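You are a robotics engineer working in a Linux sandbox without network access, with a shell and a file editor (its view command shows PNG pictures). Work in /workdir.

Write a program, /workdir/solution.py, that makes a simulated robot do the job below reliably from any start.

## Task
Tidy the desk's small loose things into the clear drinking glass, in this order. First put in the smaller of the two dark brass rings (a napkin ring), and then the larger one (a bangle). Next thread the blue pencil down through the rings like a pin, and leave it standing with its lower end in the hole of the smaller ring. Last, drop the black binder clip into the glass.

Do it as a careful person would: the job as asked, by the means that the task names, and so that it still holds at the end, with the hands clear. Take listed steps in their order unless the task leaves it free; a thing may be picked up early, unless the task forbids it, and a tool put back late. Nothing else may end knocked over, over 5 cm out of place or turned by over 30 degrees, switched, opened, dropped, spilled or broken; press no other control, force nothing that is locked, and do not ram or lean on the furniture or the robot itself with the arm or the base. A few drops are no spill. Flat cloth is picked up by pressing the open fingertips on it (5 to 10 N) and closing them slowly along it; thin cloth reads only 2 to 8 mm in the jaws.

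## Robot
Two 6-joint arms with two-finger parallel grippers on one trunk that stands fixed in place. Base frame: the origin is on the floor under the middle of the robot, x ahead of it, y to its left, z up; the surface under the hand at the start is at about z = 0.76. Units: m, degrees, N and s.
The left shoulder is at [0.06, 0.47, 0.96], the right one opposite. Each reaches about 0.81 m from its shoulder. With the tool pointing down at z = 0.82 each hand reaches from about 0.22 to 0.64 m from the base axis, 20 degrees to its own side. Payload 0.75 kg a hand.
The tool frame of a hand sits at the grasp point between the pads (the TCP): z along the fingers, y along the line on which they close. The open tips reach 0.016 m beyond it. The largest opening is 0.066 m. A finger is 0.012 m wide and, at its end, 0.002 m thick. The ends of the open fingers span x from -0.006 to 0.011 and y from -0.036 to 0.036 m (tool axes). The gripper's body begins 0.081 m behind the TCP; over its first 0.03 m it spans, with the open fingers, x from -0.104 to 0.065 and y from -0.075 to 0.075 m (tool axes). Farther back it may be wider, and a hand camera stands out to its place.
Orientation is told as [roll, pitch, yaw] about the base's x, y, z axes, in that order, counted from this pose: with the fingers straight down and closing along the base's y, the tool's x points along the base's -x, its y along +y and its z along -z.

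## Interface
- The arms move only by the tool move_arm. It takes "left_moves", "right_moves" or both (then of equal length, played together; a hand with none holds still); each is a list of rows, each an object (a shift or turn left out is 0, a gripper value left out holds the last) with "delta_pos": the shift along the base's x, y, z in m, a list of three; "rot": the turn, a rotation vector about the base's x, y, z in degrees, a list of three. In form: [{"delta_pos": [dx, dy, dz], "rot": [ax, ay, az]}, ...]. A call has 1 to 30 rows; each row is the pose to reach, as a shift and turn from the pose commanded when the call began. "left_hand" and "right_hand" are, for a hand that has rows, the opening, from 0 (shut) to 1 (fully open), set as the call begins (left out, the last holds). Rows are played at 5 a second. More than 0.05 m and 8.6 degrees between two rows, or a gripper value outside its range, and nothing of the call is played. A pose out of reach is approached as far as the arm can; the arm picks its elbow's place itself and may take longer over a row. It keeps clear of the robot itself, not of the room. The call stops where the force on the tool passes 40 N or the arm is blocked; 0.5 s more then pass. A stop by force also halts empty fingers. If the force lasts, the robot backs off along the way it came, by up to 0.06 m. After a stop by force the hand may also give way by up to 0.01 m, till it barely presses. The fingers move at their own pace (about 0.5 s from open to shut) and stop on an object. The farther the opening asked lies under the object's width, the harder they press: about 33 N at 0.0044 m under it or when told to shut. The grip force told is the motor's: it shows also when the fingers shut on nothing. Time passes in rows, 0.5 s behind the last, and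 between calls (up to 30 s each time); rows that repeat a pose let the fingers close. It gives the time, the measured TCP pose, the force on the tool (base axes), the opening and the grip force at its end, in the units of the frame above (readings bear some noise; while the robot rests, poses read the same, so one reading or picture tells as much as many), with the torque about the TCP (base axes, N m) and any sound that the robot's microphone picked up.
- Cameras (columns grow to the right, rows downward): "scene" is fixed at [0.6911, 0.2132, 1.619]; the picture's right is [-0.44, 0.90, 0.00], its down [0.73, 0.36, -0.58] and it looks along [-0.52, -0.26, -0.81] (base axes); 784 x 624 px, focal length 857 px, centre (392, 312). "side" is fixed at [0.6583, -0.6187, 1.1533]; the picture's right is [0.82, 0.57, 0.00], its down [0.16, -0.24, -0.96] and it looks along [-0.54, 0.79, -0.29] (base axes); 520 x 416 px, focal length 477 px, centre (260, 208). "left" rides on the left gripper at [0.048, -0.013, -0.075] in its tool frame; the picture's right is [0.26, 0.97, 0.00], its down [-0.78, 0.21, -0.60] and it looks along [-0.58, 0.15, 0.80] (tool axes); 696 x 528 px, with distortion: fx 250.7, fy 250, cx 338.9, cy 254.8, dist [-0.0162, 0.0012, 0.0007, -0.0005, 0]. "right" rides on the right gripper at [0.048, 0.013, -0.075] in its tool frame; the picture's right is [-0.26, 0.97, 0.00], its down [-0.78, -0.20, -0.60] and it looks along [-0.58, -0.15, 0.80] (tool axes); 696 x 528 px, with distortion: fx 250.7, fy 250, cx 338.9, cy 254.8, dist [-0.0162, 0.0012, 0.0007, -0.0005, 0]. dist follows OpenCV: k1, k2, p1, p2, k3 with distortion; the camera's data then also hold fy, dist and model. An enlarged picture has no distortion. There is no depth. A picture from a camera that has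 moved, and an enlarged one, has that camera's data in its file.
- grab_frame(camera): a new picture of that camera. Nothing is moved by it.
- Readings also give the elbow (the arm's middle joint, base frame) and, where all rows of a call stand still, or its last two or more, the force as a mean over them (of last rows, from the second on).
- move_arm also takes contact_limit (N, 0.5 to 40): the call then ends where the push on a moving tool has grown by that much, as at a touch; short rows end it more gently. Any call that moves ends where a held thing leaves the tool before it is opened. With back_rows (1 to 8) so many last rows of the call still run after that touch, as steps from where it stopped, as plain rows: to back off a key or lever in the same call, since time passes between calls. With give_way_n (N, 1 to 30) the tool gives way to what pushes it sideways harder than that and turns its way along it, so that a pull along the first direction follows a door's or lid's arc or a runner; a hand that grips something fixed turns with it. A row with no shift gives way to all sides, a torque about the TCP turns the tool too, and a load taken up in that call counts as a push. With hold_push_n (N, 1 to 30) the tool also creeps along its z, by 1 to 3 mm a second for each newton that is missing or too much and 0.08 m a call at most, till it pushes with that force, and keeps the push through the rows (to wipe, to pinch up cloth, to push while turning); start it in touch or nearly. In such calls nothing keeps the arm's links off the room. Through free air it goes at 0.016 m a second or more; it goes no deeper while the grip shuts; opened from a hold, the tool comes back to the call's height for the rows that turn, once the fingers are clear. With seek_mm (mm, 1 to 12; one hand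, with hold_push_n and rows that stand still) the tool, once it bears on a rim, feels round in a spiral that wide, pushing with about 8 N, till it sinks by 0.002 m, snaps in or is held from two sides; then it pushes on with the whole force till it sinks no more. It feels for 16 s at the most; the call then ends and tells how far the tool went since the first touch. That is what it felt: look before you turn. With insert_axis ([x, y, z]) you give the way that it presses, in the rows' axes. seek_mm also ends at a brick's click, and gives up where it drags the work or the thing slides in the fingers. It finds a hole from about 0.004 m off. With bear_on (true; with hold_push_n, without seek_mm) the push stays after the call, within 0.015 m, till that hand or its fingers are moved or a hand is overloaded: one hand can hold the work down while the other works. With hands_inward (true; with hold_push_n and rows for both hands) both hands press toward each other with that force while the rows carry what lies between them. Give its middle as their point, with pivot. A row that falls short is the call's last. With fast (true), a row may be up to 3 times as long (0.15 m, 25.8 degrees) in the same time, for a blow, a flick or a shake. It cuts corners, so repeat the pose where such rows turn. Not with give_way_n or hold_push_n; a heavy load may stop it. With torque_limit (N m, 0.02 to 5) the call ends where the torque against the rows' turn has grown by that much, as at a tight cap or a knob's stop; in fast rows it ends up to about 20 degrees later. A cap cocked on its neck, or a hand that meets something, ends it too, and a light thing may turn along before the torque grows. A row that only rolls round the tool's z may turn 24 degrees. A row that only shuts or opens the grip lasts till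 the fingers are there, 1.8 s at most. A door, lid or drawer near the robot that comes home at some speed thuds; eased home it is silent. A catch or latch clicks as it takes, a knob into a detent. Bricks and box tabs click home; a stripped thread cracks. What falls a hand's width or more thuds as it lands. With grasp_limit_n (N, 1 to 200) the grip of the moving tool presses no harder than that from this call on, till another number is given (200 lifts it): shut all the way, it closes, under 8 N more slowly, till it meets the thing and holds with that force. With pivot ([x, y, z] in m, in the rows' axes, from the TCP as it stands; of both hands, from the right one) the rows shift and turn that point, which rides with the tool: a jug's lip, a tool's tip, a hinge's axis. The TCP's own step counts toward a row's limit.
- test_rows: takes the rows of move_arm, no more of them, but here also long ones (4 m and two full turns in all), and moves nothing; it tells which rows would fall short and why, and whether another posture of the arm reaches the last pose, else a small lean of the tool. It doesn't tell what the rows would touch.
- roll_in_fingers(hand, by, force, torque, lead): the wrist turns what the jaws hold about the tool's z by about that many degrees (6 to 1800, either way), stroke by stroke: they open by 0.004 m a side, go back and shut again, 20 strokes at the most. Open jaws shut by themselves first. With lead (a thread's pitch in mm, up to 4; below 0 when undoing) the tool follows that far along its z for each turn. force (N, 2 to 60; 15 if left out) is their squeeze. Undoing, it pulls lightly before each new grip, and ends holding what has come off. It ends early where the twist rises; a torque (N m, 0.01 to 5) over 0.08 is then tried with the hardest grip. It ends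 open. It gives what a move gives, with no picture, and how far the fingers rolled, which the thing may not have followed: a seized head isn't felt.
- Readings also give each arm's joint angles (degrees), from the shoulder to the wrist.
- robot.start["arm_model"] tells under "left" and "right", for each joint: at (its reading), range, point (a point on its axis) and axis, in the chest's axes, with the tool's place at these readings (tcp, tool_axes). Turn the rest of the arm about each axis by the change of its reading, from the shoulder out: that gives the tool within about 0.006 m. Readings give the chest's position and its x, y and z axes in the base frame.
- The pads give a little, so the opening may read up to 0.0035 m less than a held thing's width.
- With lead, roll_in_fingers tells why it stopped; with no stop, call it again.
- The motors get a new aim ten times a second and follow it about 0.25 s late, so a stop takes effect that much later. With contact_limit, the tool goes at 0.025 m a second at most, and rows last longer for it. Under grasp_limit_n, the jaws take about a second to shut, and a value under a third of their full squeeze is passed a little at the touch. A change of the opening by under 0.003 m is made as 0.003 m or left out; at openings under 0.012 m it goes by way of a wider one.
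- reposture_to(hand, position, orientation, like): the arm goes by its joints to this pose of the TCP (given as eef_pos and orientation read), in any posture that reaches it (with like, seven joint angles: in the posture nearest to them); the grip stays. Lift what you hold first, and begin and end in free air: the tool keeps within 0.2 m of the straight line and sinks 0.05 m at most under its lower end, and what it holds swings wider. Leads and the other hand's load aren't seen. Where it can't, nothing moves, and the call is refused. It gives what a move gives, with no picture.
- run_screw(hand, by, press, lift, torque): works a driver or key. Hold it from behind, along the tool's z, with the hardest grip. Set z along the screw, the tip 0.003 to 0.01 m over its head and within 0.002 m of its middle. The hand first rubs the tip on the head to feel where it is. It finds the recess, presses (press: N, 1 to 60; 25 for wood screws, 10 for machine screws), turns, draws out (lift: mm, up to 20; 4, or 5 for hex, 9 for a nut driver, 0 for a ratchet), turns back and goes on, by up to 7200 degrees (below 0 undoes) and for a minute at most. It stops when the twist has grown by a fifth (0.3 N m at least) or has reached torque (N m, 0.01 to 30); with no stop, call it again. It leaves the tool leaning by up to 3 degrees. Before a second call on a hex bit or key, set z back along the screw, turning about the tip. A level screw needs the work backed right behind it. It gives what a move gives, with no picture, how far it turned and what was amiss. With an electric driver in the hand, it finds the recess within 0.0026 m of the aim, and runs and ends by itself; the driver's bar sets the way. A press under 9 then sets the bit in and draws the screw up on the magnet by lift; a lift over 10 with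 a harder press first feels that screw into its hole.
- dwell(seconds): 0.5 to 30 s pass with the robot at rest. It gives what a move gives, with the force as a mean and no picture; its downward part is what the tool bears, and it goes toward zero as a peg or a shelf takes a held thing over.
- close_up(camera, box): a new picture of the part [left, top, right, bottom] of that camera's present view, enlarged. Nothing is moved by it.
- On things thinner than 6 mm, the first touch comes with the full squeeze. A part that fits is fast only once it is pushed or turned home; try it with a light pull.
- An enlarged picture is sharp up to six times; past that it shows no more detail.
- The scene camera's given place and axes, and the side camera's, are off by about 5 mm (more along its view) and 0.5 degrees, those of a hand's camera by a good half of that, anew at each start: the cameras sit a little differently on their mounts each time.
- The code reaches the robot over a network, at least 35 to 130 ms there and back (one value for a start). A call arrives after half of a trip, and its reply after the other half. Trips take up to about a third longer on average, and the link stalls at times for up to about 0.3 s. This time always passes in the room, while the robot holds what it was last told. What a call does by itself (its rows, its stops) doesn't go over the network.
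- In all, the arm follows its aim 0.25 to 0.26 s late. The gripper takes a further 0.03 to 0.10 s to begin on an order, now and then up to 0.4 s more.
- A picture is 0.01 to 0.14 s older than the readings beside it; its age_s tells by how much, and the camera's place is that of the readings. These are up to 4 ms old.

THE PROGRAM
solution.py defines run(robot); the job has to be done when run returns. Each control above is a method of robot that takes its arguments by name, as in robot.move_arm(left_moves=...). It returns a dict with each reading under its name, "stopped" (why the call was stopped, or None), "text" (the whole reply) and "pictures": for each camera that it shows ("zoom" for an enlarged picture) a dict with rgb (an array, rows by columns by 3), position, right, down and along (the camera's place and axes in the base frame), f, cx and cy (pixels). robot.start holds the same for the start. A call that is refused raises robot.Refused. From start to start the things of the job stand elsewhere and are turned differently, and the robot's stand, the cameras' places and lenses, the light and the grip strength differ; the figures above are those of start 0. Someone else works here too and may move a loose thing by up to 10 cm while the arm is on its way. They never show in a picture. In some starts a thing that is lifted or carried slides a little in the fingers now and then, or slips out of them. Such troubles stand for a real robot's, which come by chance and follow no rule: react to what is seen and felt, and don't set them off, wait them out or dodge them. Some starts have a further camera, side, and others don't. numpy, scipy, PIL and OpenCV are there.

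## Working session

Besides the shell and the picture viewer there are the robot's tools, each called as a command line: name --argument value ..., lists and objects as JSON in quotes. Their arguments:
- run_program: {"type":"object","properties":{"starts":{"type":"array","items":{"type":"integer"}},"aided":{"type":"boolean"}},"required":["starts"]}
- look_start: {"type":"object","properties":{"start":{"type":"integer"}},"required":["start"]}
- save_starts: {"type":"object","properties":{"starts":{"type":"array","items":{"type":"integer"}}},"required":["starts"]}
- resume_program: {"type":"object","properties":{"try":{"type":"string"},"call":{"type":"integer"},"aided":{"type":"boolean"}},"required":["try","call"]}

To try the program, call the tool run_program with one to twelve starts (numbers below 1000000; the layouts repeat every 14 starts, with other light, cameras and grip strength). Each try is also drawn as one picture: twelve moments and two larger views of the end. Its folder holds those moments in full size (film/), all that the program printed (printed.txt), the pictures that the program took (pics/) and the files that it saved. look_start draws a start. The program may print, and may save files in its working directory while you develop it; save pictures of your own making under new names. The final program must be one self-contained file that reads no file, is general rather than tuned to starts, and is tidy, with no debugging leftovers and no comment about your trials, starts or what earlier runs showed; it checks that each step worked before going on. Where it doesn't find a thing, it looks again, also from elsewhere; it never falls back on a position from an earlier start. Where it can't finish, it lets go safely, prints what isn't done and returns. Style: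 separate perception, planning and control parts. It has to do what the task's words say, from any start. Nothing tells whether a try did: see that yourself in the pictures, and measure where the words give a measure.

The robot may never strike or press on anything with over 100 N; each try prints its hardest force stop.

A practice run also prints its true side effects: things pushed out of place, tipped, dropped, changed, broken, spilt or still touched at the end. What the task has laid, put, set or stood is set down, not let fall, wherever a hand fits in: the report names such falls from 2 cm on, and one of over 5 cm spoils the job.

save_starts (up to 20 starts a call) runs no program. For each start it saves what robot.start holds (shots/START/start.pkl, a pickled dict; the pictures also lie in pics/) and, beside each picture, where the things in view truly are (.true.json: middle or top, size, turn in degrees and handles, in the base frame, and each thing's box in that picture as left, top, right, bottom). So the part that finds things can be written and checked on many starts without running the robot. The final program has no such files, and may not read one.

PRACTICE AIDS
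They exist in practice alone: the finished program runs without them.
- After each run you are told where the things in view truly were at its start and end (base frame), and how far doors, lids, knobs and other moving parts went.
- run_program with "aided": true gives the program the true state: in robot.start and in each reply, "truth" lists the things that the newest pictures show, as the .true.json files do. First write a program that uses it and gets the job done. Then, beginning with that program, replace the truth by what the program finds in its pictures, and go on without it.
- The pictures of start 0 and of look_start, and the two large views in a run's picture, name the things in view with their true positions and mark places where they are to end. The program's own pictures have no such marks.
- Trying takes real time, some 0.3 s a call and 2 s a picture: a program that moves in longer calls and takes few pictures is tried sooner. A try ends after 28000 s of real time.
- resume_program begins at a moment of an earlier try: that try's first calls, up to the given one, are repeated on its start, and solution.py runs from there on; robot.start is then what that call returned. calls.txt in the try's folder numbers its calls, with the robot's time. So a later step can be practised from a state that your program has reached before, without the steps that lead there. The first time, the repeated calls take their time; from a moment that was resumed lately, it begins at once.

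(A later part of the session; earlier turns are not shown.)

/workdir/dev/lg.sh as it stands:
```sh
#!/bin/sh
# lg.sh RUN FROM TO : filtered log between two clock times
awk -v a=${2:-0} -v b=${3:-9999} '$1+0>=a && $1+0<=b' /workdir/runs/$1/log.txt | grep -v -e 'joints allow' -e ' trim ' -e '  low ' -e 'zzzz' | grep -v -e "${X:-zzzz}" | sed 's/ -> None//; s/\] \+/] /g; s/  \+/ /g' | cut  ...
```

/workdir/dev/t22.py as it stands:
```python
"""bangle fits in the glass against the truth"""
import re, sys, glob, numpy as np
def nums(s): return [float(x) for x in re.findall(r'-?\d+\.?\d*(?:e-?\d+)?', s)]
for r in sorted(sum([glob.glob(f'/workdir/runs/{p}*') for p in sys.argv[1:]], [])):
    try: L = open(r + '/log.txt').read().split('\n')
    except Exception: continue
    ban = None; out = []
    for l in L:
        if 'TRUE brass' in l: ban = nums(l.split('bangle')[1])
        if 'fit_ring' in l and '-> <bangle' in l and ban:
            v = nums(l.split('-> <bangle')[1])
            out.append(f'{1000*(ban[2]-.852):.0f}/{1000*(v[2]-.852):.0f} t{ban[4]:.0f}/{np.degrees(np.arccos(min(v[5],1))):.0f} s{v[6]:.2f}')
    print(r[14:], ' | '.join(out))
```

run_program --starts '[45,46,47,48,49,50]' --aided true

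```text
start 45: the program ran to its end; ended at 564 s after 375 calls; force stops 0; side effects: none; picture: runs/029_start45/film.png
truly, at the start (base frame, m): napkin ring middle [0.337, -0.112, 0.766], turned -177.0 degrees; tumbler middle [0.396, 0.072, 0.806], turned 77.0 degrees; brass bangle middle [0.422, -0.054, 0.766], turned -98.0 degrees; pencil middle [0.272, 0.172, 0.764], turned -104.0 degrees; binder clip middle [0.53, 0.008, 0.768], turned -166.0 degrees; letter middle [0.41, -0.345, 0.787], its own corners [[0.273, -0.268, 0.79], [0.301, -0.455, 0.77], [0.547, -0.422, 0.789], [0.518, -0.235, 0.766]], 100% lying open; stapled manual middle [0.425, -0.31, 0.763], turned -82.0 degrees; monitor middle [0.7, -0.115, 0.975], turned -88.0 degrees; usb stick middle [0.54, -0.1, 0.764], turned -20.0 degrees; lid middle [0.575, 0.13, 0.844], turned -90.0 degrees; lid middle [0.54, 0.07, 0.799], turned -90.0 degrees; balm jar middle [0.54, 0.07, 0.781], turned -90.0 degrees; keyboard middle [0.445, -0.425, 0.778], turned -52.0 degrees; vitamin bottle middle [0.575, 0.13, 0.804], turned -90.0 degrees; monitor power key middle [0.661, -0.342, 0.863], slid to -0.0 (shut 0.0, open 0.003)
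truly, at the end (base frame, m): napkin ring middle [0.397, 0.068, 0.778], turned -143.0 degrees; tumbler middle [0.396, 0.072, 0.806], turned 76.0 degrees; brass bangle middle [0.396, 0.072, 0.835], turned 122.0 degrees; pencil middle [0.411, 0.047, 0.85], turned 128.0 degrees; binder clip middle [0.394, 0.079, 0.795], turned -8.0 degrees; letter middle [0.41, -0.345, 0.787], its own corners [[0.273, -0.268, 0.79], [0.301, -0.455, 0.77], [0.547, -0.422, 0.789], [0.518, -0.235, 0.766]], 100% lying open; keyboard middle [0.445, -0.425, 0.778], turned -52.0 degrees; keyboard enter key middle [0.485, -0.472, 0.786], slid to -0.0 (shut 0.0, open 0.003); stapled manual middle [0.425, -0.31, 0.763], turned -82.0 degrees; file folder middle [0.47, 0.45, 0.764], turned -30.0 degrees; legal pad middle [0.37, -0.58, 0.763], turned 10.0 degrees; file folder middle [0.51, 0.426, 0.781], turned 14.0 degrees; stapled report middle [0.5, 0.42, 0.773], turned -70.0 degrees; letter middle [0.55, 0.42, 0.803], its own corners [[0.374, 0.413, 0.803], [0.513, 0.248, 0.803], [0.726, 0.427, 0.803], [0.588, 0.592, 0.803]], 100% lying open; stapled report middle [0.54, 0.42, 0.79], turned -30.0 degrees; file folder middle [0.55, 0.402, 0.798], turned 58.0 degrees
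truly, parts that move: monitor power key slides from 0 (shut) to 3 (open) mm: -0 at the start, -0 to -0 on the way, -0 at the end; keyboard enter key slides from 0 (shut) to 3 (open) mm: -0 at the start, -0 to -0 on the way, -0 at the end; keyboard print key slides from 0 (shut) to 3 (open) mm: -0 at the start, -0 to -0 on the way, -0 at the end; computer eject key slides from 0 (shut) to 3 (open) mm: -0 at the start, -0 to -0 on the way, -0 at the end

start 46: the program ran to its end; ended at 511 s after 331 calls; force stops 0; side effects: none; picture: runs/029_start46/film.png
truly, at the start (base frame, m): napkin ring middle [0.333, -0.12, 0.766], turned -119.0 degrees; tumbler middle [0.33, 0.1, 0.806], turned -90.0 degrees; brass bangle middle [0.37, -0.009, 0.766], turned -115.0 degrees; pencil middle [0.314, 0.17, 0.764], turned 174.0 degrees; binder clip middle [0.472, -0.007, 0.768], turned 180.0 degrees; lid middle [0.575, 0.13, 0.844], turned -90.0 degrees; lid middle [0.54, 0.07, 0.799], turned -90.0 degrees; vitamin bottle middle [0.575, 0.13, 0.804], turned -90.0 degrees; letter middle [0.41, -0.345, 0.787], its own corners [[0.273, -0.268, 0.79], [0.301, -0.455, 0.77], [0.547, -0.422, 0.789], [0.518, -0.235, 0.766]], 100% lying open; stapled manual middle [0.425, -0.31, 0.763], turned -82.0 degrees; balm jar middle [0.54, 0.07, 0.781], turned -90.0 degrees; lid middle [0.67, 0.19, 0.879], turned -90.0 degrees; usb stick middle [0.54, -0.1, 0.764], turned -20.0 degrees; file folder middle [0.55, 0.402, 0.798], turned 58.0 degrees; monitor middle [0.7, -0.115, 0.975], turned -88.0 degrees; stapled report middle [0.5, 0.42, 0.773], turned -70.0 degrees
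truly, at the end (base frame, m): tumbler middle [0.306, 0.096, 0.806], turned -88.0 degrees; brass bangle middle [0.306, 0.096, 0.834], turned -13.0 degrees; pencil middle [0.288, 0.106, 0.851], turned -36.0 degrees; binder clip middle [0.316, 0.095, 0.838], turned 12.0 degrees; letter middle [0.41, -0.345, 0.787], its own corners [[0.273, -0.268, 0.79], [0.301, -0.455, 0.77], [0.547, -0.422, 0.789], [0.518, -0.235, 0.766]], 100% lying open; keyboard middle [0.445, -0.425, 0.778], turned -52.0 degrees; keyboard enter key middle [0.486, -0.472, 0.786], slid to -0.0 (shut 0.0, open 0.003); file folder middle [0.47, 0.45, 0.764], turned -30.0 degrees; stapled manual middle [0.425, -0.31, 0.763], turned -82.0 degrees; legal pad middle [0.37, -0.58, 0.763], turned 10.0 degrees; file folder middle [0.51, 0.426, 0.781], turned 14.0 degrees; stapled report middle [0.5, 0.42, 0.773], turned -70.0 degrees; letter middle [0.55, 0.42, 0.803], its own corners [[0.374, 0.413, 0.803], [0.512, 0.248, 0.803], [0.726, 0.427, 0.803], [0.587, 0.592, 0.803]], 100% lying open; stapled report middle [0.54, 0.42, 0.79], turned -30.0 degrees; file folder middle [0.55, 0.402, 0.798], turned 58.0 degrees; keyboard print key middle [0.551, -0.463, 0.786], slid to -0.0 (shut 0.0, open 0.003)
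truly, parts that move: monitor power key slides from 0 (shut) to 3 (open) mm: -0 at the start, -0 to -0 on the way, -0 at the end; keyboard enter key slides from 0 (shut) to 3 (open) mm: -0 at the start, -0 to -0 on the way, -0 at the end; keyboard print key slides from 0 (shut) to 3 (open) mm: -0 at the start, -0 to -0 on the way, -0 at the end; keyboard sleep key slides from 0 (shut) to 3 (open) mm: -0 at the start, -0 to -0 on the way, -0 at the end

start 47: the program ran to its end; ended at 583 s after 362 calls; force stops 1, the hardest at 40 N; side effects: none; picture: runs/029_start47/film.png
truly, at the start (base frame, m): napkin ring middle [0.394, -0.091, 0.766], turned -115.0 degrees; tumbler middle [0.43, 0.0, 0.806], turned -90.0 degrees; brass bangle middle [0.506, -0.208, 0.766], turned 36.0 degrees; pencil middle [0.392, 0.098, 0.764], turned -30.0 degrees; binder clip middle [0.512, -0.068, 0.768], turned 87.0 degrees; letter middle [0.51, -0.445, 0.787], its own corners [[0.373, -0.368, 0.79], [0.401, -0.555, 0.77], [0.647, -0.522, 0.789], [0.618, -0.335, 0.766]], 100% lying open; stapled manual middle [0.525, -0.41, 0.763], turned -82.0 degrees; lid middle [0.675, 0.03, 0.844], turned -90.0 degrees; lid middle [0.64, -0.03, 0.799], turned -90.0 degrees; usb stick middle [0.64, -0.2, 0.764], turned -20.0 degrees; balm jar middle [0.64, -0.03, 0.781], turned -90.0 degrees; vitamin bottle middle [0.675, 0.03, 0.804], turned -90.0 degrees; monitor middle [0.8, -0.215, 0.975], turned -88.0 degrees; keyboard tray middle [0.512, -0.093, 0.663], slid to 0.0 (shut 0.0, open 0.28); keyboard middle [0.545, -0.525, 0.778], turned -52.0 degrees; stapled report middle [0.6, 0.32, 0.773], turned -70.0 degrees
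truly, at the end (base frame, m): napkin ring middle [0.434, -0.007, 0.778], turned -6.0 degrees; tumbler middle [0.43, -0.001, 0.806], turned -89.0 degrees; brass bangle middle [0.431, -0.001, 0.834], turned -118.0 degrees; pencil middle [0.409, 0.017, 0.845], turned -34.0 degrees; binder clip middle [0.425, -0.014, 0.795], turned 152.0 degrees; letter middle [0.51, -0.445, 0.787], its own corners [[0.373, -0.368, 0.79], [0.401, -0.555, 0.77], [0.647, -0.522, 0.789], [0.618, -0.335, 0.766]], 100% lying open; stapled manual middle [0.525, -0.41, 0.763], turned -82.0 degrees; keyboard middle [0.545, -0.525, 0.778], turned -52.0 degrees; file folder middle [0.57, 0.35, 0.764], turned -30.0 degrees; keyboard enter key middle [0.586, -0.572, 0.786], slid to -0.0 (shut 0.0, open 0.003); legal pad middle [0.47, -0.68, 0.763], turned 10.0 degrees; computer eject key middle [0.636, 0.68, 1.003], slid to -0.0 (shut 0.0, open 0.003); stapled report middle [0.6, 0.32, 0.773], turned -70.0 degrees; file folder middle [0.61, 0.326, 0.781], turned 14.0 degrees; computer backup key middle [0.636, 0.695, 0.95], slid to -0.0 (shut 0.0, open 0.003)
truly, parts that move: keyboard tray slides from 0 (shut) to 280 (open) mm: 0 at the start, 0 to 0 on the way, 0 at the end; computer eject key slides from 0 (shut) to 3 (open) mm: -0 at the start, -0 to -0 on the way, -0 at the end; keyboard enter key slides from 0 (shut) to 3 (open) mm: -0 at the start, -0 to -0 on the way, -0 at the end; computer backup key slides from 0 (shut) to 3 (open) mm: -0 at the start, -0 to -0 on the way, -0 at the end
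a move was stopped: stopped in row 1 (right hand): the force on the tool passed its limit at 40 N (the readings are from after the stop); the commanded pose is now the measured one

start 48: the program ran to its end; ended at 503 s after 319 calls; force stops 0; side effects: none; picture: runs/029_start48/film.png
truly, at the start (base frame, m): napkin ring middle [0.244, -0.13, 0.766], turned -100.0 degrees; tumbler middle [0.329, 0.085, 0.806], turned -99.0 degrees; brass bangle middle [0.447, -0.111, 0.766], turned -78.0 degrees; pencil middle [0.247, 0.237, 0.764], turned -82.0 degrees; binder clip middle [0.405, 0.052, 0.768], turned 3.0 degrees; usb stick middle [0.54, -0.1, 0.764], turned -20.0 degrees; monitor middle [0.7, -0.115, 0.975], turned -88.0 degrees; letter middle [0.41, -0.345, 0.787], its own corners [[0.273, -0.268, 0.79], [0.301, -0.455, 0.77], [0.547, -0.422, 0.789], [0.518, -0.235, 0.766]], 100% lying open; stapled manual middle [0.425, -0.31, 0.763], turned -82.0 degrees; lid middle [0.54, 0.07, 0.799], turned -90.0 degrees; balm jar middle [0.54, 0.07, 0.781], turned -90.0 degrees; lid middle [0.575, 0.13, 0.844], turned -90.0 degrees; keyboard middle [0.445, -0.425, 0.778], turned -52.0 degrees; vitamin bottle middle [0.575, 0.13, 0.804], turned -90.0 degrees; monitor power key middle [0.661, -0.342, 0.863], slid to -0.0 (shut 0.0, open 0.003); glasses case middle [0.65, 0.07, 0.78], turned -80.0 degrees
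truly, at the end (base frame, m): napkin ring middle [0.332, 0.078, 0.778], turned 44.0 degrees; tumbler middle [0.33, 0.085, 0.806], turned -99.0 degrees; brass bangle middle [0.331, 0.085, 0.834], turned 154.0 degrees; pencil middle [0.305, 0.096, 0.846], turned -39.0 degrees; binder clip middle [0.339, 0.084, 0.797], turned -163.0 degrees; letter middle [0.41, -0.345, 0.787], its own corners [[0.273, -0.268, 0.79], [0.301, -0.455, 0.77], [0.547, -0.422, 0.789], [0.518, -0.235, 0.766]], 100% lying open; keyboard middle [0.445, -0.425, 0.778], turned -52.0 degrees; keyboard enter key middle [0.485, -0.472, 0.786], slid to -0.0 (shut 0.0, open 0.003); file folder middle [0.47, 0.45, 0.764], turned -30.0 degrees; stapled manual middle [0.425, -0.31, 0.763], turned -82.0 degrees; file folder middle [0.51, 0.426, 0.781], turned 14.0 degrees; stapled report middle [0.5, 0.42, 0.773], turned -70.0 degrees; legal pad middle [0.37, -0.58, 0.763], turned 10.0 degrees; letter middle [0.55, 0.42, 0.803], its own corners [[0.374, 0.413, 0.803], [0.513, 0.248, 0.803], [0.726, 0.427, 0.803], [0.588, 0.592, 0.803]], 100% lying open; stapled report middle [0.54, 0.42, 0.79], turned -30.0 degrees; file folder middle [0.55, 0.402, 0.798], turned 58.0 degrees
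truly, parts that move: monitor power key slides from 0 (shut) to 3 (open) mm: -0 at the start, -0 to -0 on the way, -0 at the end; keyboard enter key slides from 0 (shut) to 3 (open) mm: -0 at the start, -0 to -0 on the way, -0 at the end; keyboard print key slides from 0 (shut) to 3 (open) mm: -0 at the start, -0 to -0 on the way, -0 at the end; keyboard sleep key slides from 0 (shut) to 3 (open) mm: -0 at the start, -0 to -0 on the way, -0 at the end

start 49: the program ran to its end; ended at 648 s after 406 calls; force stops 0; side effects: none; picture: runs/029_start49/film.png
truly, at the start (base frame, m): napkin ring middle [0.383, -0.157, 0.766], turned -100.0 degrees; tumbler middle [0.368, -0.033, 0.806], turned 45.0 degrees; brass bangle middle [0.516, -0.162, 0.766], turned 43.0 degrees; pencil middle [0.536, 0.057, 0.764], turned 154.0 degrees; binder clip middle [0.617, -0.15, 0.768], turned -51.0 degrees; lid middle [0.675, -0.02, 0.844], turned -90.0 degrees; stapled report middle [0.6, 0.27, 0.773], turned -70.0 degrees; file folder middle [0.57, 0.3, 0.764], turned -30.0 degrees; file folder middle [0.61, 0.276, 0.781], turned 14.0 degrees; lid middle [0.64, -0.08, 0.799], turned -90.0 degrees; file folder middle [0.65, 0.252, 0.798], turned 58.0 degrees; letter middle [0.65, 0.27, 0.803], its own corners [[0.474, 0.263, 0.803], [0.612, 0.098, 0.803], [0.826, 0.277, 0.803], [0.687, 0.442, 0.803]], 100% lying open; stapled report middle [0.64, 0.27, 0.79], turned -30.0 degrees; vitamin bottle middle [0.675, -0.02, 0.804], turned -90.0 degrees; letter middle [0.51, -0.495, 0.787], its own corners [[0.373, -0.418, 0.79], [0.401, -0.605, 0.77], [0.647, -0.572, 0.789], [0.618, -0.385, 0.766]], 100% lying open; balm jar middle [0.64, -0.08, 0.781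], turned -90.0 degrees
truly, at the end (base frame, m): napkin ring middle [0.373, -0.035, 0.778], turned -8.0 degrees; tumbler middle [0.367, -0.032, 0.806], turned 47.0 degrees; brass bangle middle [0.368, -0.032, 0.833], turned -169.0 degrees; pencil middle [0.338, -0.025, 0.849], turned 1.0 degrees; binder clip middle [0.375, -0.029, 0.8], turned -115.0 degrees; letter middle [0.51, -0.495, 0.787], its own corners [[0.373, -0.418, 0.79], [0.401, -0.605, 0.77], [0.647, -0.572, 0.789], [0.618, -0.385, 0.766]], 100% lying open; stapled manual middle [0.525, -0.46, 0.763], turned -82.0 degrees; keyboard middle [0.545, -0.575, 0.778], turned -52.0 degrees; computer eject key middle [0.636, 0.63, 1.003], slid to -0.0 (shut 0.0, open 0.003); computer backup key middle [0.636, 0.645, 0.95], slid to -0.0 (shut 0.0, open 0.003); file folder middle [0.57, 0.3, 0.764], turned -30.0 degrees; keyboard enter key middle [0.586, -0.622, 0.786], slid to -0.0 (shut 0.0, open 0.003); file folder middle [0.61, 0.276, 0.781], turned 14.0 degrees; stapled report middle [0.6, 0.27, 0.773], turned -70.0 degrees
truly, parts that move: keyboard tray slides from 0 (shut) to 280 (open) mm: 0 at the start, 0 to 0 on the way, 0 at the end; computer eject key slides from 0 (shut) to 3 (open) mm: -0 at the start, -0 to -0 on the way, -0 at the end; computer backup key slides from 0 (shut) to 3 (open) mm: -0 at the start, -0 to -0 on the way, -0 at the end; keyboard enter key slides from 0 (shut) to 3 (open) mm: -0 at the start, -0 to -0 on the way, -0 at the end

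start 50: the program ran to its end; ended at 896 s after 551 calls; force stops 0; side effects: none; picture: runs/029_start50/film.png
truly, at the start (base frame, m): napkin ring middle [0.24, -0.051, 0.766], turned 170.0 degrees; tumbler middle [0.453, 0.099, 0.806], turned 178.0 degrees; brass bangle middle [0.372, -0.116, 0.766], turned -123.0 degrees; pencil middle [0.249, 0.13, 0.764], turned 95.0 degrees; binder clip middle [0.442, 0.0, 0.768], turned 26.0 degrees; lid middle [0.575, 0.13, 0.844], turned -90.0 degrees; lid middle [0.54, 0.07, 0.799], turned -90.0 degrees; balm jar middle [0.54, 0.07, 0.781], turned -90.0 degrees; vitamin bottle middle [0.575, 0.13, 0.804], turned -90.0 degrees; lid middle [0.67, 0.19, 0.879], turned -90.0 degrees; letter middle [0.41, -0.345, 0.787], its own corners [[0.273, -0.268, 0.79], [0.301, -0.455, 0.77], [0.547, -0.422, 0.789], [0.518, -0.235, 0.766]], 100% lying open; monitor middle [0.7, -0.115, 0.975], turned -88.0 degrees; stapled manual middle [0.425, -0.31, 0.763], turned -82.0 degrees; ink bottle middle [0.67, 0.19, 0.821], turned -90.0 degrees; usb stick middle [0.54, -0.1, 0.764], turned -20.0 degrees; glasses case middle [0.65, 0.07, 0.78], turned -80.0 degrees
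truly, at the end (base frame, m): napkin ring middle [0.455, 0.096, 0.778], turned -165.0 degrees; tumbler middle [0.457, 0.102, 0.806], turned 172.0 degrees; brass bangle middle [0.457, 0.102, 0.837], turned 39.0 degrees; pencil middle [0.431, 0.113, 0.849], turned -22.0 degrees; binder clip middle [0.463, 0.096, 0.799], turned -175.0 degrees; letter middle [0.41, -0.345, 0.787], its own corners [[0.273, -0.268, 0.79], [0.301, -0.455, 0.77], [0.547, -0.422, 0.789], [0.518, -0.235, 0.766]], 100% lying open; keyboard middle [0.445, -0.425, 0.778], turned -52.0 degrees; keyboard enter key middle [0.485, -0.472, 0.786], slid to -0.0 (shut 0.0, open 0.003); file folder middle [0.47, 0.45, 0.764], turned -30.0 degrees; stapled manual middle [0.425, -0.31, 0.763], turned -82.0 degrees; legal pad middle [0.37, -0.58, 0.763], turned 10.0 degrees; file folder middle [0.51, 0.426, 0.781], turned 14.0 degrees; stapled report middle [0.5, 0.42, 0.773], turned -70.0 degrees; letter middle [0.55, 0.42, 0.803], its own corners [[0.374, 0.413, 0.803], [0.513, 0.248, 0.803], [0.726, 0.427, 0.803], [0.588, 0.592, 0.803]], 100% lying open; stapled report middle [0.54, 0.42, 0.79], turned -30.0 degrees; file folder middle [0.55, 0.402, 0.798], turned 58.0 degrees
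truly, parts that move: monitor power key slides from 0 (shut) to 3 (open) mm: -0 at the start, -0 to -0 on the way, -0 at the end; keyboard enter key slides from 0 (shut) to 3 (open) mm: -0 at the start, -0 to -0 on the way, -0 at the end; keyboard print key slides from 0 (shut) to 3 (open) mm: -0 at the start, -0 to -0 on the way, -0 at the end
the pencil is not to be seen over the glass; trying again
the pencil is not to be seen over the glass
a move was stopped: stopped in row 3 (right hand): the held thing left the tool; the commanded pose is now the measured one
the pencil is not to be seen over the glass; trying again
the pencil is not to be seen over the glass
the pencil has slipped
```

```bash
cd /workdir; cat > dev/ev.sh <<'E'
#!/bin/sh
# ev.sh RUN : the main events of a run
grep -e PRINT -e '!!' -e ' pick ' -e retrieval -e draw_out -e push_down -e strays -e END -e ' do ' -e STOPPED /workdir/runs/$1/log.txt | grep -v -e 'bring !!' | sed 's/ -> None//; s/\] \+/] /g; s/  \+/ /g; s/ | .*//' | cut -c1-${W:-130}
E
for s in 45 46 47 48 49 50; do echo == $s; sh dev/ev.sh 029_start$s | grep -v -e ' pick ' -e ' do ' -e END; done; python dev/t23.py 029; python dev/t22.py 029
```

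```text
== 45
 192.7 push_down [bangle] 
 306.9 pencil_strays [] -> False 
 317.4 retrieval [] -> [Pick(left G(pencil p38 r0 b0.14 l0) yaw 0 c0.9 relay None) Pose([0.3724 0.1063 0.9134] yaw 232 p -39 cinf)
 339.2 draw_out [] 
 405.1 pencil_strays [] -> False 
 405.1 pencil_strays [] -> False 
 563.5 pencil_strays [] -> False 
== 46
 289.6 pencil_strays [] -> False 
 300.8 retrieval [] -> [Pick(left G(pencil p-38 r180 b0.14 l0) yaw 0 c0.9 relay None) Pose([0.2812 0.118 0.9137] yaw 238 p 45 cinf
 323.4 draw_out [] 
 400.7 pencil_strays [] -> True 
 416.5 pencil_strays [] -> False 
 510.7 pencil_strays [] -> False 
== 47
 280.1 pencil_strays [] -> False 
 291.4 retrieval [] -> [Pick(right G(pencil p-38 r180 b0.14 l0) yaw 0 c0.9 relay None) Pose([0.3853 0.0437 0.8998] yaw 41 p 53 cin
 313.5 draw_out [] 
 375.8 pencil_strays [] -> False 
 375.8 pencil_strays [] -> False 
 418.9 STOPPED call 260 stopped in row 1 (right hand): the force on the tool passed its limit at 40 N (the readings are from after
 420.1 feel !! Trouble a move was stopped: stopped in row 1 (right hand): the force on the tool passed its limit at 40 N (the read
 420.1 take !! Trouble a move was stopped: stopped in row 1 (right hand): the force on the tool passed its limit at 40 N (the read
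 420.1 PRINT a move was stopped: stopped in row 1 (right hand): the force on the tool passed its limit at 40 N (the readings are f
 583.4 pencil_strays [] -> False 
== 48
 206.5 push_down [bangle] 
 318.1 pencil_strays [] -> False 
 327.2 retrieval [] -> [Pick(left G(pencil p38 r0 b0.14 l0) yaw 0 c0.9 relay None) Pose([0.3111 0.1246 0.9093] yaw 357 p -39 cinf)
 346.8 draw_out [] 
 418.7 pencil_strays [] -> False 
 418.7 pencil_strays [] -> False 
 502.5 pencil_strays [] -> False 
== 49
 197.1 push_down [bangle] 
 241.9 push_down [bangle] 
 457.6 pencil_strays [] -> False 
 468.1 retrieval [] -> [Pick(left G(pencil p-38 r180 b0.14 l0) yaw 0 c0.9 relay None) Pose([ 0.3113 -0.0174 0.9045] yaw 226 p 37 c
 491.3 draw_out [] 
 551.6 pencil_strays [] -> False 
 551.6 pencil_strays [] -> False 
 648.1 pencil_strays [] -> False 
== 50
 277.4 push_down [bangle] 
 316.3 push_down [bangle] 
 370.5 thread !! Trouble the pencil is not to be seen over the glass 
 370.5 PRINT the pencil is not to be seen over the glass; trying again
 388.6 thread !! Trouble the pencil is not to be seen over the glass 
 388.6 PRINT the pencil is not to be seen over the glass
 450.4 STOPPED call 266 stopped in row 3 (right hand): the held thing left the tool; the commanded pose is now the measured one
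 452.3 take !! Trouble a move was stopped: stopped in row 3 (right hand): the held thing left the tool; the commanded pose is now 
 452.3 PRINT a move was stopped: stopped in row 3 (right hand): the held thing left the tool; the commanded pose is now the measur
 569.0 pencil_strays [] -> False 
 578.4 retrieval [] -> [Pick(left G(pencil p38 r0 b0.14 l0) yaw 0 c0.9 relay None) Pose([0.4294 0.1415 0.9052] yaw 213 p -43 cinf)
 600.9 draw_out [] 
 608.0 thread !! Trouble the pencil is not to be seen over the glass 
 608.0 PRINT the pencil is not to be seen over the glass; trying again
 622.0 thread !! Trouble the pencil is not to be seen over the glass 
 622.0 PRINT the pencil is not to be seen over the glass
 684.1 STOPPED call 417 stopped in row 6 (left hand): the held thing left the tool; the commanded pose is now the measured one
 686.5 travel !! Trouble a move was stopped: stopped in row 6 (left hand): the held thing left the tool; the commanded pose is now
 686.5 thread !! Trouble a move was stopped: stopped in row 6 (left hand): the held thing left the tool; the commanded pose is now
 686.5 PRINT the pencil has slipped
 804.0 pencil_strays [] -> False 
 804.0 pencil_strays [] -> False 
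 896.1 pencil_strays [] -> False 
029_start45 15/10 s1.41 (13) | 13/10 s1.33 (11) | 12/10 s0.56 (17) | 9/10 s0.63 (14)
029_start46 16/11 s1.08 (15) | 11/11 s1.63 (10) | 21/9 s0.90 (19) | 13/9 s1.49 (10) | 12/9 s1.39 (10)
029_start47 16/10 s0.84 (19) | 13/10 s1.44 (16) | 15/10 s1.27 (18) | 18/10 s0.89 (22)
029_start48 14/11 s1.06 (9) | 16/11 s1.23 (11) | 21/9 s1.07 (17) | 14/9 s0.90 (9)
029_start49 13/11 s0.16 (12) | 15/11 s0.84 (14) | 12/11 s0.15 (11) | 14/9 s0.78 (13) | 11/11 s0.94 (11)
029_start50 10/9 s1.14 (10) | 13/9 s1.33 (13) | 9/10 s0.88 (9) | 7/10 s1.04 (7)
029_start45 -12/-8 t25/27 s0.53 | -16/-15 t25/23 s0.53 | -16/-17 t25/23 s0.51 | -16/-13 t25/22 s0.49 | -16/-17 t25/28 s0.48 | -17/-9 t23/49 s0.38 | -17/-16 t23/41 s0.43 | -17/-17 t23/39 s0.43
029_start46 -17/-17 t34/37 s0.49 | -17/-17 t34/34 s0.45 | -18/-17 t34/35 s0.48 | -18/-21 t34/42 s0.51 | -18/-19 t34/34 s0.47 | -18/-17 t34/36 s0.49 | -18/-18 t34/35 s0.54 | -18/-21 t34/40 s0.55
029_start47 -17/-15 t37/35 s0.60 | -17/-15 t37/35 s0.61 | -17/-16 t36/35 s0.58 | -17/-15 t36/33 s0.54 | -17/-16 t36/36 s0.53 | -17/-16 t36/35 s0.54 | -18/-16 t36/34 s0.59
029_start48 -10/-9 t34/34 s0.55 | -17/-14 t38/35 s0.56 | -17/-16 t38/35 s0.46 | -18/-16 t38/36 s0.44 | -18/-17 t38/35 s0.54 | -18/-13 t38/75 s0.27 | -18/-15 t38/46 s0.33 | -18/-22 t38/72 s0.45
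029_start49 -3/-3 t26/26 s0.61 | -3/-2 t21/20 s0.61 | -4/-3 t20/18 s0.61 | -4/-2 t20/16 s0.52 | -19/-18 t26/23 s0.54 | -19/-18 t26/26 s0.56 | -19/-18 t26/23 s0.54 | -19/-19 t26/24 s0.50 | -19/-19 t26/23 s0.56 | -19/-19 t26/26 s0.54
029_start50 -6/-5 t25/26 s0.55 | -7/-6 t15/16 s0.55 | -15/-14 t17/20 s0.52 | -15/-15 t17/18 s0.46 | -15/-15 t17/16 s0.45 | -15/-12 t17/20 s0.49 | -15/-15 t17/16 s0.45 | -15/-12 t17/20 s0.41 | -15/-14 t17/20 s0.47 | -15/-15 t17/18 s0.45 | -15/-15 t17/18 s0.45 | -15/-14 t17/22 s0.51 | -15/-14 t17/22 s0.49 | -15/-10 t17/16 s0.41 | -15/-17 t17/14 s0.40 | -15/-14 t17/22 s0.44
```

```bash
cd /workdir; awk '$1+0>=405 && $1+0<=421' runs/029_start47/log.txt | grep -v -e 'joints allow' | sed 's/ -> None//; s/\] \+/] /g; s/  \+/ /g' | cut -c1-190; grep -e ' pick .binder' runs/029_start47/log.txt | cut -c1-150; echo; awk '$1+0>=183 && $1+0<=242' runs/029_start49/log.txt | grep -e ' low ' -e 'TRUE' -e feel -e ' hover' -e pushing| sed 's/ -> None//; s/\] \+/] /g; s/  \+/ /g; s/ lag.*//; s/functools.*Pose//' | cut -c1-120
```

```text
 406.3 low [ 0.5236 -0.1195 0.9248] F [-22. -16. -4.] lag [ 0.2 -2.13 3.82 0.14 -3.92 -0.59] slack [ 1. 1. -1. 1. -1. -1.]
 407.7 low [ 0.5237 -0.0933 0.8931] F [7. 4. 6.] lag [ 0.13 -1.42 3.87 0.49 -4.01 -0.79] slack [ 1. 1. 1. 1. -1. -1.]
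 407.7 travel [right [ 0.5248 -0.0917 0.8897] yaw 178 p 0 0.0500] | [ 0.5237 -0.0933 0.8931] gap 0.0504 F [7. 4. 6.]
 407.7 pic 51 right call 247
 407.7 thing [right binder clip] -> <binder [ 0.5255 -0.0585 0.766 ] [-1. -0.05 0. ] s0.63> 
 409.7 low [ 0.5218 -0.072 0.8276] F [-25. -20. 1.] lag [ 0.16 -1.34 2.34 0.3 -3.85 -0.58] slack [ 1. 1. -1. 1. -1. -1.]
 409.7 pic 52 right call 249
 409.7 thing [right binder clip] -> <binder [ 0.5227 -0.0597 0.766 ] [-1. 0.05 0. ] s0.61> 
 409.7 pic 53 scene call 250
 409.7 glass_moved [] -> False 
 412.2 low [ 0.5222 -0.0634 0.8065] F [2. 0. 4.] lag [ 0.25 -0.93 2.75 -0.11 -3.69 0.15] slack [ 1. 1. 1. -1. -1. 1.]
 413.0 low [ 0.5219 -0.0626 0.8031] F [4. 2. 6.] lag [ 0.29 -1.23 3.3 -0.09 -4.01 0.18] slack [ 1. 1. 1. -0.9 -1. 1. ]
 413.8 low [ 0.5211 -0.0619 0.8027] F [-14. -13. 3.] lag [ 0.23 -1.23 2.65 -0.1 -3.32 0.04] slack [ 1. 1. -0.4 -1. 1. 1. ]
 414.6 low [ 0.5201 -0.0621 0.8026] F [-27. -23. 2.] lag [ 0.11 -1.34 2.35 -0.1 -3.28 -0.01] slack [ 0.4 1. -1. -1. 1. 0.8]
 414.6 trim [[ 0.521 -0.0627 0.8037]] | [ 0.5201 -0.0621 0.8026] gap 0.0504 F [-27. -23. 2.]
 415.6 low [ 0.5211 -0.0616 0.7947] F [7. 6. 6.] lag [-0.1 -0.73 2.44 0.1 -3.32 -0.24] slack [-0.6 1. 0.5 0. -1. -1. ]
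 416.4 low [ 0.5207 -0.0622 0.7899] F [6. 6. 6.] lag [-0.1 -0.5 2.02 0.17 -2.87 -0.33] slack [-0.6 1. 1. 0.3 -1. -1. ]
 417.2 low [ 0.5206 -0.0623 0.786 ] F [5. 4. 6.] lag [-0.09 -0.51 2.04 0.23 -2.96 -0.29] slack [-0.5 1. 1. 0.6 -1. -1. ]
 418.1 low [ 0.5209 -0.0621 0.7832] F [4. 4. 8.] lag [-0.08 -0.39 1.73 0.18 -2.93 -0.25] slack [-0.5 1. 0.5 0.9 -1. -1. ]
 418.9 low [ 0.5209 -0.0621 0.7832] F [-6. -6. 10.] lag [-0.07 0.02 1.63 0.23 -3.31 -0.31] slack [-0.4 1. 0.2 1. -1. -1. ]
 418.9 STOPPED call 260 stopped in row 1 (right hand): the force on the tool passed its limit at 40 N (the readings are from after the stop); the commanded pose is now the measured one
 420.1 feel !! Trouble a move was stopped: stopped in row 1 (right hand): the force on the tool passed its limit at 40 N (the readings are from after the stop); the commanded pose is now the
 420.1 take !! Trouble a move was stopped: stopped in row 1 (right hand): the force on the tool passed its limit at 40 N (the readings are from after the stop); the commanded pose is now the
 420.1 bring !! Trouble a move was stopped: stopped in row 1 (right hand): the force on the tool passed its limit at 40 N (the readings are from after the stop); the commanded pose is now th
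 420.1 PRINT a move was stopped: stopped in row 1 (right hand): the force on the tool passed its limit at 40 N (the readings are from after the stop); the commanded pose is now the measured 
 385.7 pick [binder clip] -> Pick(right G(binder p0 r0 b0.001 l-11) yaw 178 c17.4 relay Pose([ 0.4234 -0.2398  0.7817] yaw 300 p -0 cinf)) 
 431.1 pick [binder clip] -> Pick(right G(binder p0 r0 b0.001 l-11) yaw 177 c22.5 relay Pose([ 0.4234 -0.2398  0.7817] yaw 300 p -0 cinf)) 
 505.2 pick [binder clip] -> Pick(right G(binder p-30 r180 b0.001 l0) yaw -240 c5.1 relay None) 

 185.0 low [ 0.3615 -0.0337 0.8909] F [-12. -18. -0.]
 185.8 low [ 0.3631 -0.0323 0.891 ] F [-12. -16. -1.]
 185.8 hover [right ([ 0.3622 -0.0318 0.8524] yaw 190 p -4 c1.9) | [ 0.3631 -0.0323 0.891 ] gap 0.0480 F [-12. -16. -1.]
 186.9 low [ 0.3638 -0.0309 0.8891] F [-14. -20. -2.]
 187.8 low [ 0.3621 -0.0316 0.8894] F [-11. -18. -2.]
 188.7 low [ 0.3625 -0.0311 0.8874] F [2. 3. 6.]
 189.5 low [ 0.362 -0.0314 0.8832] F [2. 3. 6.]
 190.4 low [ 0.3613 -0.0325 0.8791] F [3. 6. 6.]
 191.2 low [ 0.3617 -0.0318 0.8769] F [2. 4. 6.]
 192.1 low [ 0.3619 -0.0319 0.8745] F [4. 4. 8.]
 192.9 low [ 0.3624 -0.0314 0.874 ] F [ 5. 8. 14.]
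 193.7 low [ 0.3621 -0.0315 0.8742] F [-1. 0. -2.]
 193.7 feel [arr(4, 3)] -> True | [ 0.3621 -0.0315 0.8742] gap 0.0475 F [-1. 0. -2.]
 194.8 low [ 0.3608 -0.0328 0.8874] F [-1. 0. -9.]
 195.6 low [ 0.362 -0.0307 0.8945] F [-6. -8. -6.]
 206.5 TRUE brass bangle [0.368, -0.033, 0.849] -163.0 21
 214.7 pushing [left bangle] -> Pose([ 0.3601 -0.0322 0.8491] yaw 190 p -12 c5.6) 
 214.7 pushing [right bangle] -> Pose([ 0.3622 -0.0318 0.8498] yaw 190 p -4 c1.8) 
 214.7 pushing [right bangle] -> Pose([ 0.3622 -0.0318 0.8498] yaw 190 p -4 c1.8) 
 227.3 low [ 0.3619 -0.0327 0.8912] F [-13. -16. 0.]
 228.1 low [ 0.3633 -0.0316 0.8907] F [-13. -17. -1.]
 228.9 low [ 0.3635 -0.0315 0.8923] F [-12. -18. -2.]
 229.8 low [ 0.3636 -0.0314 0.8927] F [4. 5. 5.]
 229.8 hover [right ([ 0.3629 -0.0318 0.8531] yaw 190 p -4 c1.8) | [ 0.3636 -0.0314 0.8927] gap 0.0480 F [4. 5. 5.]
 230.9 low [ 0.3628 -0.0321 0.8906] F [13. 17. -0.]
 231.8 low [ 0.3622 -0.0323 0.8858] F [3. 4. 6.]
 232.6 low [ 0.3621 -0.0321 0.8835] F [2. 3. 6.]
 233.4 low [ 0.3617 -0.0327 0.8782] F [-12. -16. -0.]
 234.4 low [ 0.364 -0.0301 0.8834] F [ -8. -10. 1.]
 235.2 low [ 0.3633 -0.0316 0.8796] F [14. 22. -1.]
 236.1 low [ 0.3623 -0.0327 0.875 ] F [1. 4. 4.]
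 236.9 low [ 0.3633 -0.0317 0.8749] F [1. 1. 4.]
 237.7 low [ 0.3637 -0.0312 0.8739] F [ 8. 12. 12.]
 238.6 low [ 0.3634 -0.0311 0.874 ] F [ 8. 12. 2.]
 238.6 feel [arr(4, 3)] -> True | [ 0.3634 -0.0311 0.874 ] gap 0.0477 F [ 8. 12. 2.]
 239.6 low [ 0.3622 -0.0319 0.8866] F [-2. -1. -9.]
 240.5 low [ 0.364 -0.0317 0.8948] F [ -0. -2. -10.]
```

```bash
cd /workdir; grep -e 'TRUE tumbler' -e ' hover' -e ' grip ' -e ' pick ' runs/029_start46/log.txt | sed 's/ -> None//; s/\] \+/] /g; s/  \+/ /g; s/functools.*Pose//' | cut -c1-140; echo; X='pic \|travel\|glass_moved\|glance' W=175 sh dev/lg.sh 029_start50 322 392
```

```text
 2.3 TRUE tumbler [0.33, 0.1, 0.806] -90.0 0
 45.9 pick [napkin ring] -> Pick(right G(napkin p-10 r-90 b0.019 l0) yaw 50 c6.6 relay None) 
 66.7 grip [0.0000] | [ 0.3205 -0.104 0.7778] gap 0.0125 F [7. 9. 0.]
 79.3 hover [right ([0.3398 0.1025 0.8369] yaw 300 p -10 c6.4) | [0.3396 0.1009 0.8895] gap 0.0123 F [ 0. -1. 2.]
 86.6 grip [0.0175] | [0.3403 0.1038 0.8377] gap 0.0172 F [2. 6. 6.]
 103.6 pick [bangle] -> Pick(right G(bangle p10 r90 b0.029 l0) yaw 70 c0.6 relay None) 
 124.7 grip [0.0000] | [ 0.397 -0.0139 0.7821] gap 0.0114 F [ 3. 3. -0.]
 140.3 hover [right ([0.3307 0.1172 0.8712] yaw 170 p 12 c0.1) | [0.3282 0.1161 0.9089] gap 0.0114 F [-13. -20. -2.]
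 148.1 grip [0.0360] | [0.3284 0.1183 0.8708] gap 0.0364 F [ -9. -16. 2.]
 157.2 TRUE tumbler [0.329, 0.099, 0.806] -92.0 0
 165.7 pick [pencil] -> Pick(left G(pencil p38 r0 b0.14 l0) yaw 174 c23.1 relay None) 
 196.1 grip [0.0000] | [0.3388 0.1639 0.791 ] gap 0.0059 F [ 1. -2. -0.]
 210.5 TRUE tumbler [0.318, 0.092, 0.806] -84.0 0
 259.7 grip [0.0280] | [0.3143 0.1225 0.8829] gap 0.0277 F [ -1. 1. -11.]
 316.9 grip [0.0450] | [0.2815 0.1102 0.9057] gap 0.0447 F [-3. 2. 4.]
 317.9 grip [0.0300] | [0.2814 0.1102 0.9053] gap 0.0296 F [-3. 1. 4.]
 319.0 grip [0.0180] | [0.2817 0.1097 0.9059] gap 0.0178 F [ 2. -0. 5.]
 320.2 grip [0.0000] | [0.2824 0.1098 0.9059] gap 0.0060 F [ 4. -3. 5.]
 335.1 TRUE tumbler [0.306, 0.096, 0.806] -88.0 0
 392.1 grip [0.0280] | [0.3041 0.133 0.9086] gap 0.0283 F [-2. 8. 2.]
 427.1 pick [binder clip] -> Pick(right G(binder p-30 r0 b0.001 l0) yaw -88 c8.1 relay None) 
 459.1 grip [0.0000] | [0.472 0.0004 0.7784] gap 0.0308 F [16. 14. 0.]
 478.3 hover [right ([0.3056 0.0787 0.8751] yaw 110 p 60 c7.2) | [0.3036 0.0804 0.8915] gap 0.0308 F [-11. -12. 2.]
 485.2 grip [0.0390] | [0.304 0.0781 0.8734] gap 0.0387 F [ -9. -11. 3.]

 328.0 pencil_line [] -> <pencil [0.4513 0.0929 0.776 ] [-0. -0.14 -0.99] s0.01> 
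 328.0 pick [pencil] -> Pick(left G(pencil p0 r180 b0.14 l0) yaw -85 c3.0 relay None) 
 340.1 thing [left pencil] -> <pencil [0.2378 0.2053 0.764 ] [-0.07 1. 0. ] s0.53> 
 341.7 thing [left pencil] -> <pencil [0.2378 0.2072 0.764 ] [-0.07 1. 0. ] s0.49> 
 350.1 feel [] -> True | [0.2478 0.0649 0.7746] gap 0.0278 F [-2. 7. -0.]
 354.0 grip [0.0000] | [0.248 0.0636 0.7778] gap 0.0057 F [-4. 8. 0.]
 355.2 take [Pick(left G(pencil p0 r180 b0.14 l0) yaw -85 c3.0 relay None)] | [0.2474 0.0644 0.8052] gap 0.0057 F [-1. 2. -9.]
 355.2 release [left G(pencil p0 r180 b0.14 l0)] -> Pose([0.4389 0.1082 0.9177] yaw 20 p 87 c0.7) 
 364.5 viewpoint [right] -> Pose([ 0.3882 -0.0448 0.9904] yaw 100 p 44 c12.2) 
 370.5 TRUE pencil [0.471, 0.122, 0.99] -55.0 96
 370.5 align 0.51 shift [ 6.5 -0.5 3.5] tilt [-0.5 -0. 0. ] grain 0.49
 370.5 align 0.45 shift [16.8 2.3 10.1] tilt [ 1.1 2.8 -0. ] grain 0.86
 370.5 two_views [right [napkin ring] 0.2000] -> [view view] | [ 0.3883 -0.0431 0.9885] gap 0.0660 F [-11. -9. 0.]
 370.5 fit_ring [<bangle [0.4513 0.0929 0.851 ] [0. 0. 1.] s0.00> [[0] [0] arr(11,)] arr(17,)] -> <bangle [0.4513 0.0949 0.837 ] [-0.28 0.13 0.95] s0.46> 
 370.5 pencil_line [] -> <pencil [0.4513 0.0929 0.776 ] [-0. -0.14 -0.99] s0.01> 
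 370.5 fit_upright_pencil [<pencil [0.4524 0.0937 0.9089] [ 0.01 -0.14 -0.99] s0.00> 0.0150] -> <pencil [0.4754 0.0951 0.9064] [ 0.08 -0.11 -0.99] s1.00> 
 370.5 thread !! Trouble the pencil is not to be seen over the glass 
 370.5 PRINT the pencil is not to be seen over the glass; trying again
 378.9 TRUE pencil [0.471, 0.123, 0.989] -55.0 96
 378.9 pencil_line [] -> <pencil [0.4513 0.0929 0.776 ] [-0. -0.14 -0.99] s0.01> 
 378.9 release [left G(pencil p0 r180 b0.14 l0)] -> Pose([0.4389 0.1082 0.9177] yaw 20 p 87 c0.7) 
 382.8 viewpoint [right] -> Pose([ 0.3882 -0.0448 0.9904] yaw 100 p 44 c12.2) 
 388.6 TRUE pencil [0.471, 0.12, 0.996] -57.0 96
 388.6 align 0.51 shift [ 6.5 -0.5 3.5] tilt [-0.5 -0. 0. ] grain 0.49
 388.6 TRUE pencil [0.471, 0.12, 0.997] -57.0 96
 388.6 align 0.46 shift [16.9 2.1 10. ] tilt [ 0.8 2.8 -0. ] grain 0.85
 388.6 two_views [right [napkin ring] 0.2000] -> [view view] | [ 0.3873 -0.0449 0.9888] gap 0.0660 F [-12. -9. -0.]
 388.6 fit_ring [<bangle [0.4513 0.0929 0.851 ] [0. 0. 1.] s0.00> [[0] [0] arr(11,)] arr(17,)] -> <bangle [0.4513 0.0949 0.837 ] [-0.27 0.12 0.96] s0.45> 
 388.6 pencil_line [] -> <pencil [0.4513 0.0929 0.776 ] [-0. -0.14 -0.99] s0.01> 
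 388.6 fit_upright_pencil [<pencil [0.4528 0.0908 0.9158] [ 0.01 -0.15 -0.99] s0.00> 0.0150] -> <pencil [0.4759 0.0921 0.9131] [ 0.08 -0.12 -0.99] s1.00> 
 388.6 thread !! Trouble the pencil is not to be seen over the glass 
 388.6 bring !! Trouble the pencil is not to be seen over the glass 
 388.6 PRINT the pencil is not to be seen over the glass
```

```bash
cd /workdir; awk '$1+0>=364 && $1+0<=371 || $1+0>=600 && $1+0<=609 || $1+0>=435 && $1+0<=453' runs/029_start50/log.txt | grep -e ' pic ' -e TRUE -e upright -e ' grip' -e ' feel' -e thing -e release -e viewpoint | sed 's/ -> None//; s/\] \+/] /g; s/  \+/ /g' | cut -c1-190;  grep -e ' pick .pen' -e ' release .*pencil' runs/029_start50/log.txt | cut -c1-150
```

```text
 364.5 viewpoint [right] -> Pose([ 0.3882 -0.0448 0.9904] yaw 100 p 44 c12.2) 
 370.5 TRUE pencil [0.471, 0.122, 0.99] -55.0 96
 370.5 pic 34 scene call 214
 370.5 pic 35 right call 215
 370.5 fit_upright_pencil [<pencil [0.4524 0.0937 0.9089] [ 0.01 -0.14 -0.99] s0.00> 0.0150] -> <pencil [0.4754 0.0951 0.9064] [ 0.08 -0.11 -0.99] s1.00> 
 436.7 pic 40 right call 249
 436.7 thing [right pencil] -> <pencil [0.3883 0.1274 0.764 ] [0.51 0.86 0. ] s0.81> 
 438.3 pic 41 right call 251
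 438.3 thing [right pencil] -> <pencil [0.3908 0.1312 0.764 ] [0.52 0.86 0. ] s0.75> 
 438.3 pic 42 scene call 252
 446.6 feel [] -> True | [0.3187 0.011 0.7824] gap 0.0278 F [2. 6. 2.]
 450.4 grip [0.0000] | [0.3176 0.0109 0.7827] gap 0.0062 F [ 4. 8. -0.]
 450.4 STOPPED call 266 stopped in row 3 (right hand): the held thing left the tool; the commanded pose is now the measured one
 450.4 TEXT ["right joints allow a turn about the tool's z of: [170.0, -170.0]", 'stopped in row 3 (right hand): the held thing left the tool; the commanded pose is now the measured one']
 452.3 take !! Trouble a move was stopped: stopped in row 3 (right hand): the held thing left the tool; the commanded pose is now the measured one 
 452.3 bring !! Trouble a move was stopped: stopped in row 3 (right hand): the held thing left the tool; the commanded pose is now the measured one 
 452.3 PRINT a move was stopped: stopped in row 3 (right hand): the held thing left the tool; the commanded pose is now the measured one
 452.3 viewpoint [right []] -> Pose([0.351 0.0185 0.9236] yaw 30 p 16 c1.5) 
 600.9 release [left G(pencil p38 r0 b0.14 l0)] -> Pose([0.4398 0.1052 0.9272] yaw 220 p -47 c0.5) 
 603.1 viewpoint [right] -> Pose([ 0.459 -0.0763 0.9904] yaw 50 p 44 c16.2) 
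 608.0 TRUE napkin ring [0.458, 0.097, 0.778] -166.0 0
 608.0 TRUE pencil [0.449, 0.105, 0.996] -84.0 87
 608.0 pic 65 scene call 364
 608.0 pic 66 right call 365
 608.0 fit_upright_pencil [<pencil [0.4597 0.0951 0.9096] [ 0.03 -0.13 -0.99] s0.00> 0.0150] -> <pencil [0.4418 0.0909 0.91 ] [ 0.02 -0.14 -0.99] s1.00> 
 328.0 pick [pencil] -> Pick(left G(pencil p0 r180 b0.14 l0) yaw -85 c3.0 relay None) 
 355.2 release [left G(pencil p0 r180 b0.14 l0)] -> Pose([0.4389 0.1082 0.9177] yaw 20 p 87 c0.7) 
 378.9 release [left G(pencil p0 r180 b0.14 l0)] -> Pose([0.4389 0.1082 0.9177] yaw 20 p 87 c0.7) 
 427.3 pick [pencil] -> Pick(right G(pencil p10 r0 b0.14 l0) yaw 60 c0.8 relay None) 
 463.4 pick [pencil] -> Pick(left G(pencil p10 r0 b0.12 l0) yaw 61 c1.1 relay None) 
 489.0 release [left G(pencil p10 r0 b0.12 l0)] -> Pose([0.4388 0.0983 0.8961] yaw 210 p -77 c0.8) 
 600.9 release [left G(pencil p38 r0 b0.14 l0)] -> Pose([0.4398 0.1052 0.9272] yaw 220 p -47 c0.5) 
 615.7 release [left G(pencil p38 r0 b0.14 l0)] -> Pose([0.4398 0.1052 0.9272] yaw 220 p -47 c0.5) 
 657.3 pick [pencil] -> Pick(left G(pencil p20 r0 b0.14 l0) yaw 30 c1.0 relay None) 
 684.1 release [left G(pencil p20 r0 b0.14 l0)] -> Pose([0.444  0.1111 0.9216] yaw 220 p -65 c0.5) 
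 718.0 pick [pencil] -> Pick(left G(pencil p-10 r180 b0.14 l0) yaw -149 c1.1 relay None) 
 747.3 release [left G(pencil p-10 r180 b0.14 l0)] -> Pose([0.4428 0.1164 0.923 ] yaw 20 p 77 c0.5) 
```

```bash
cd /workdir; python dev/rec.py 029_start50 34 35 65 66
```

```text
(no output)
```

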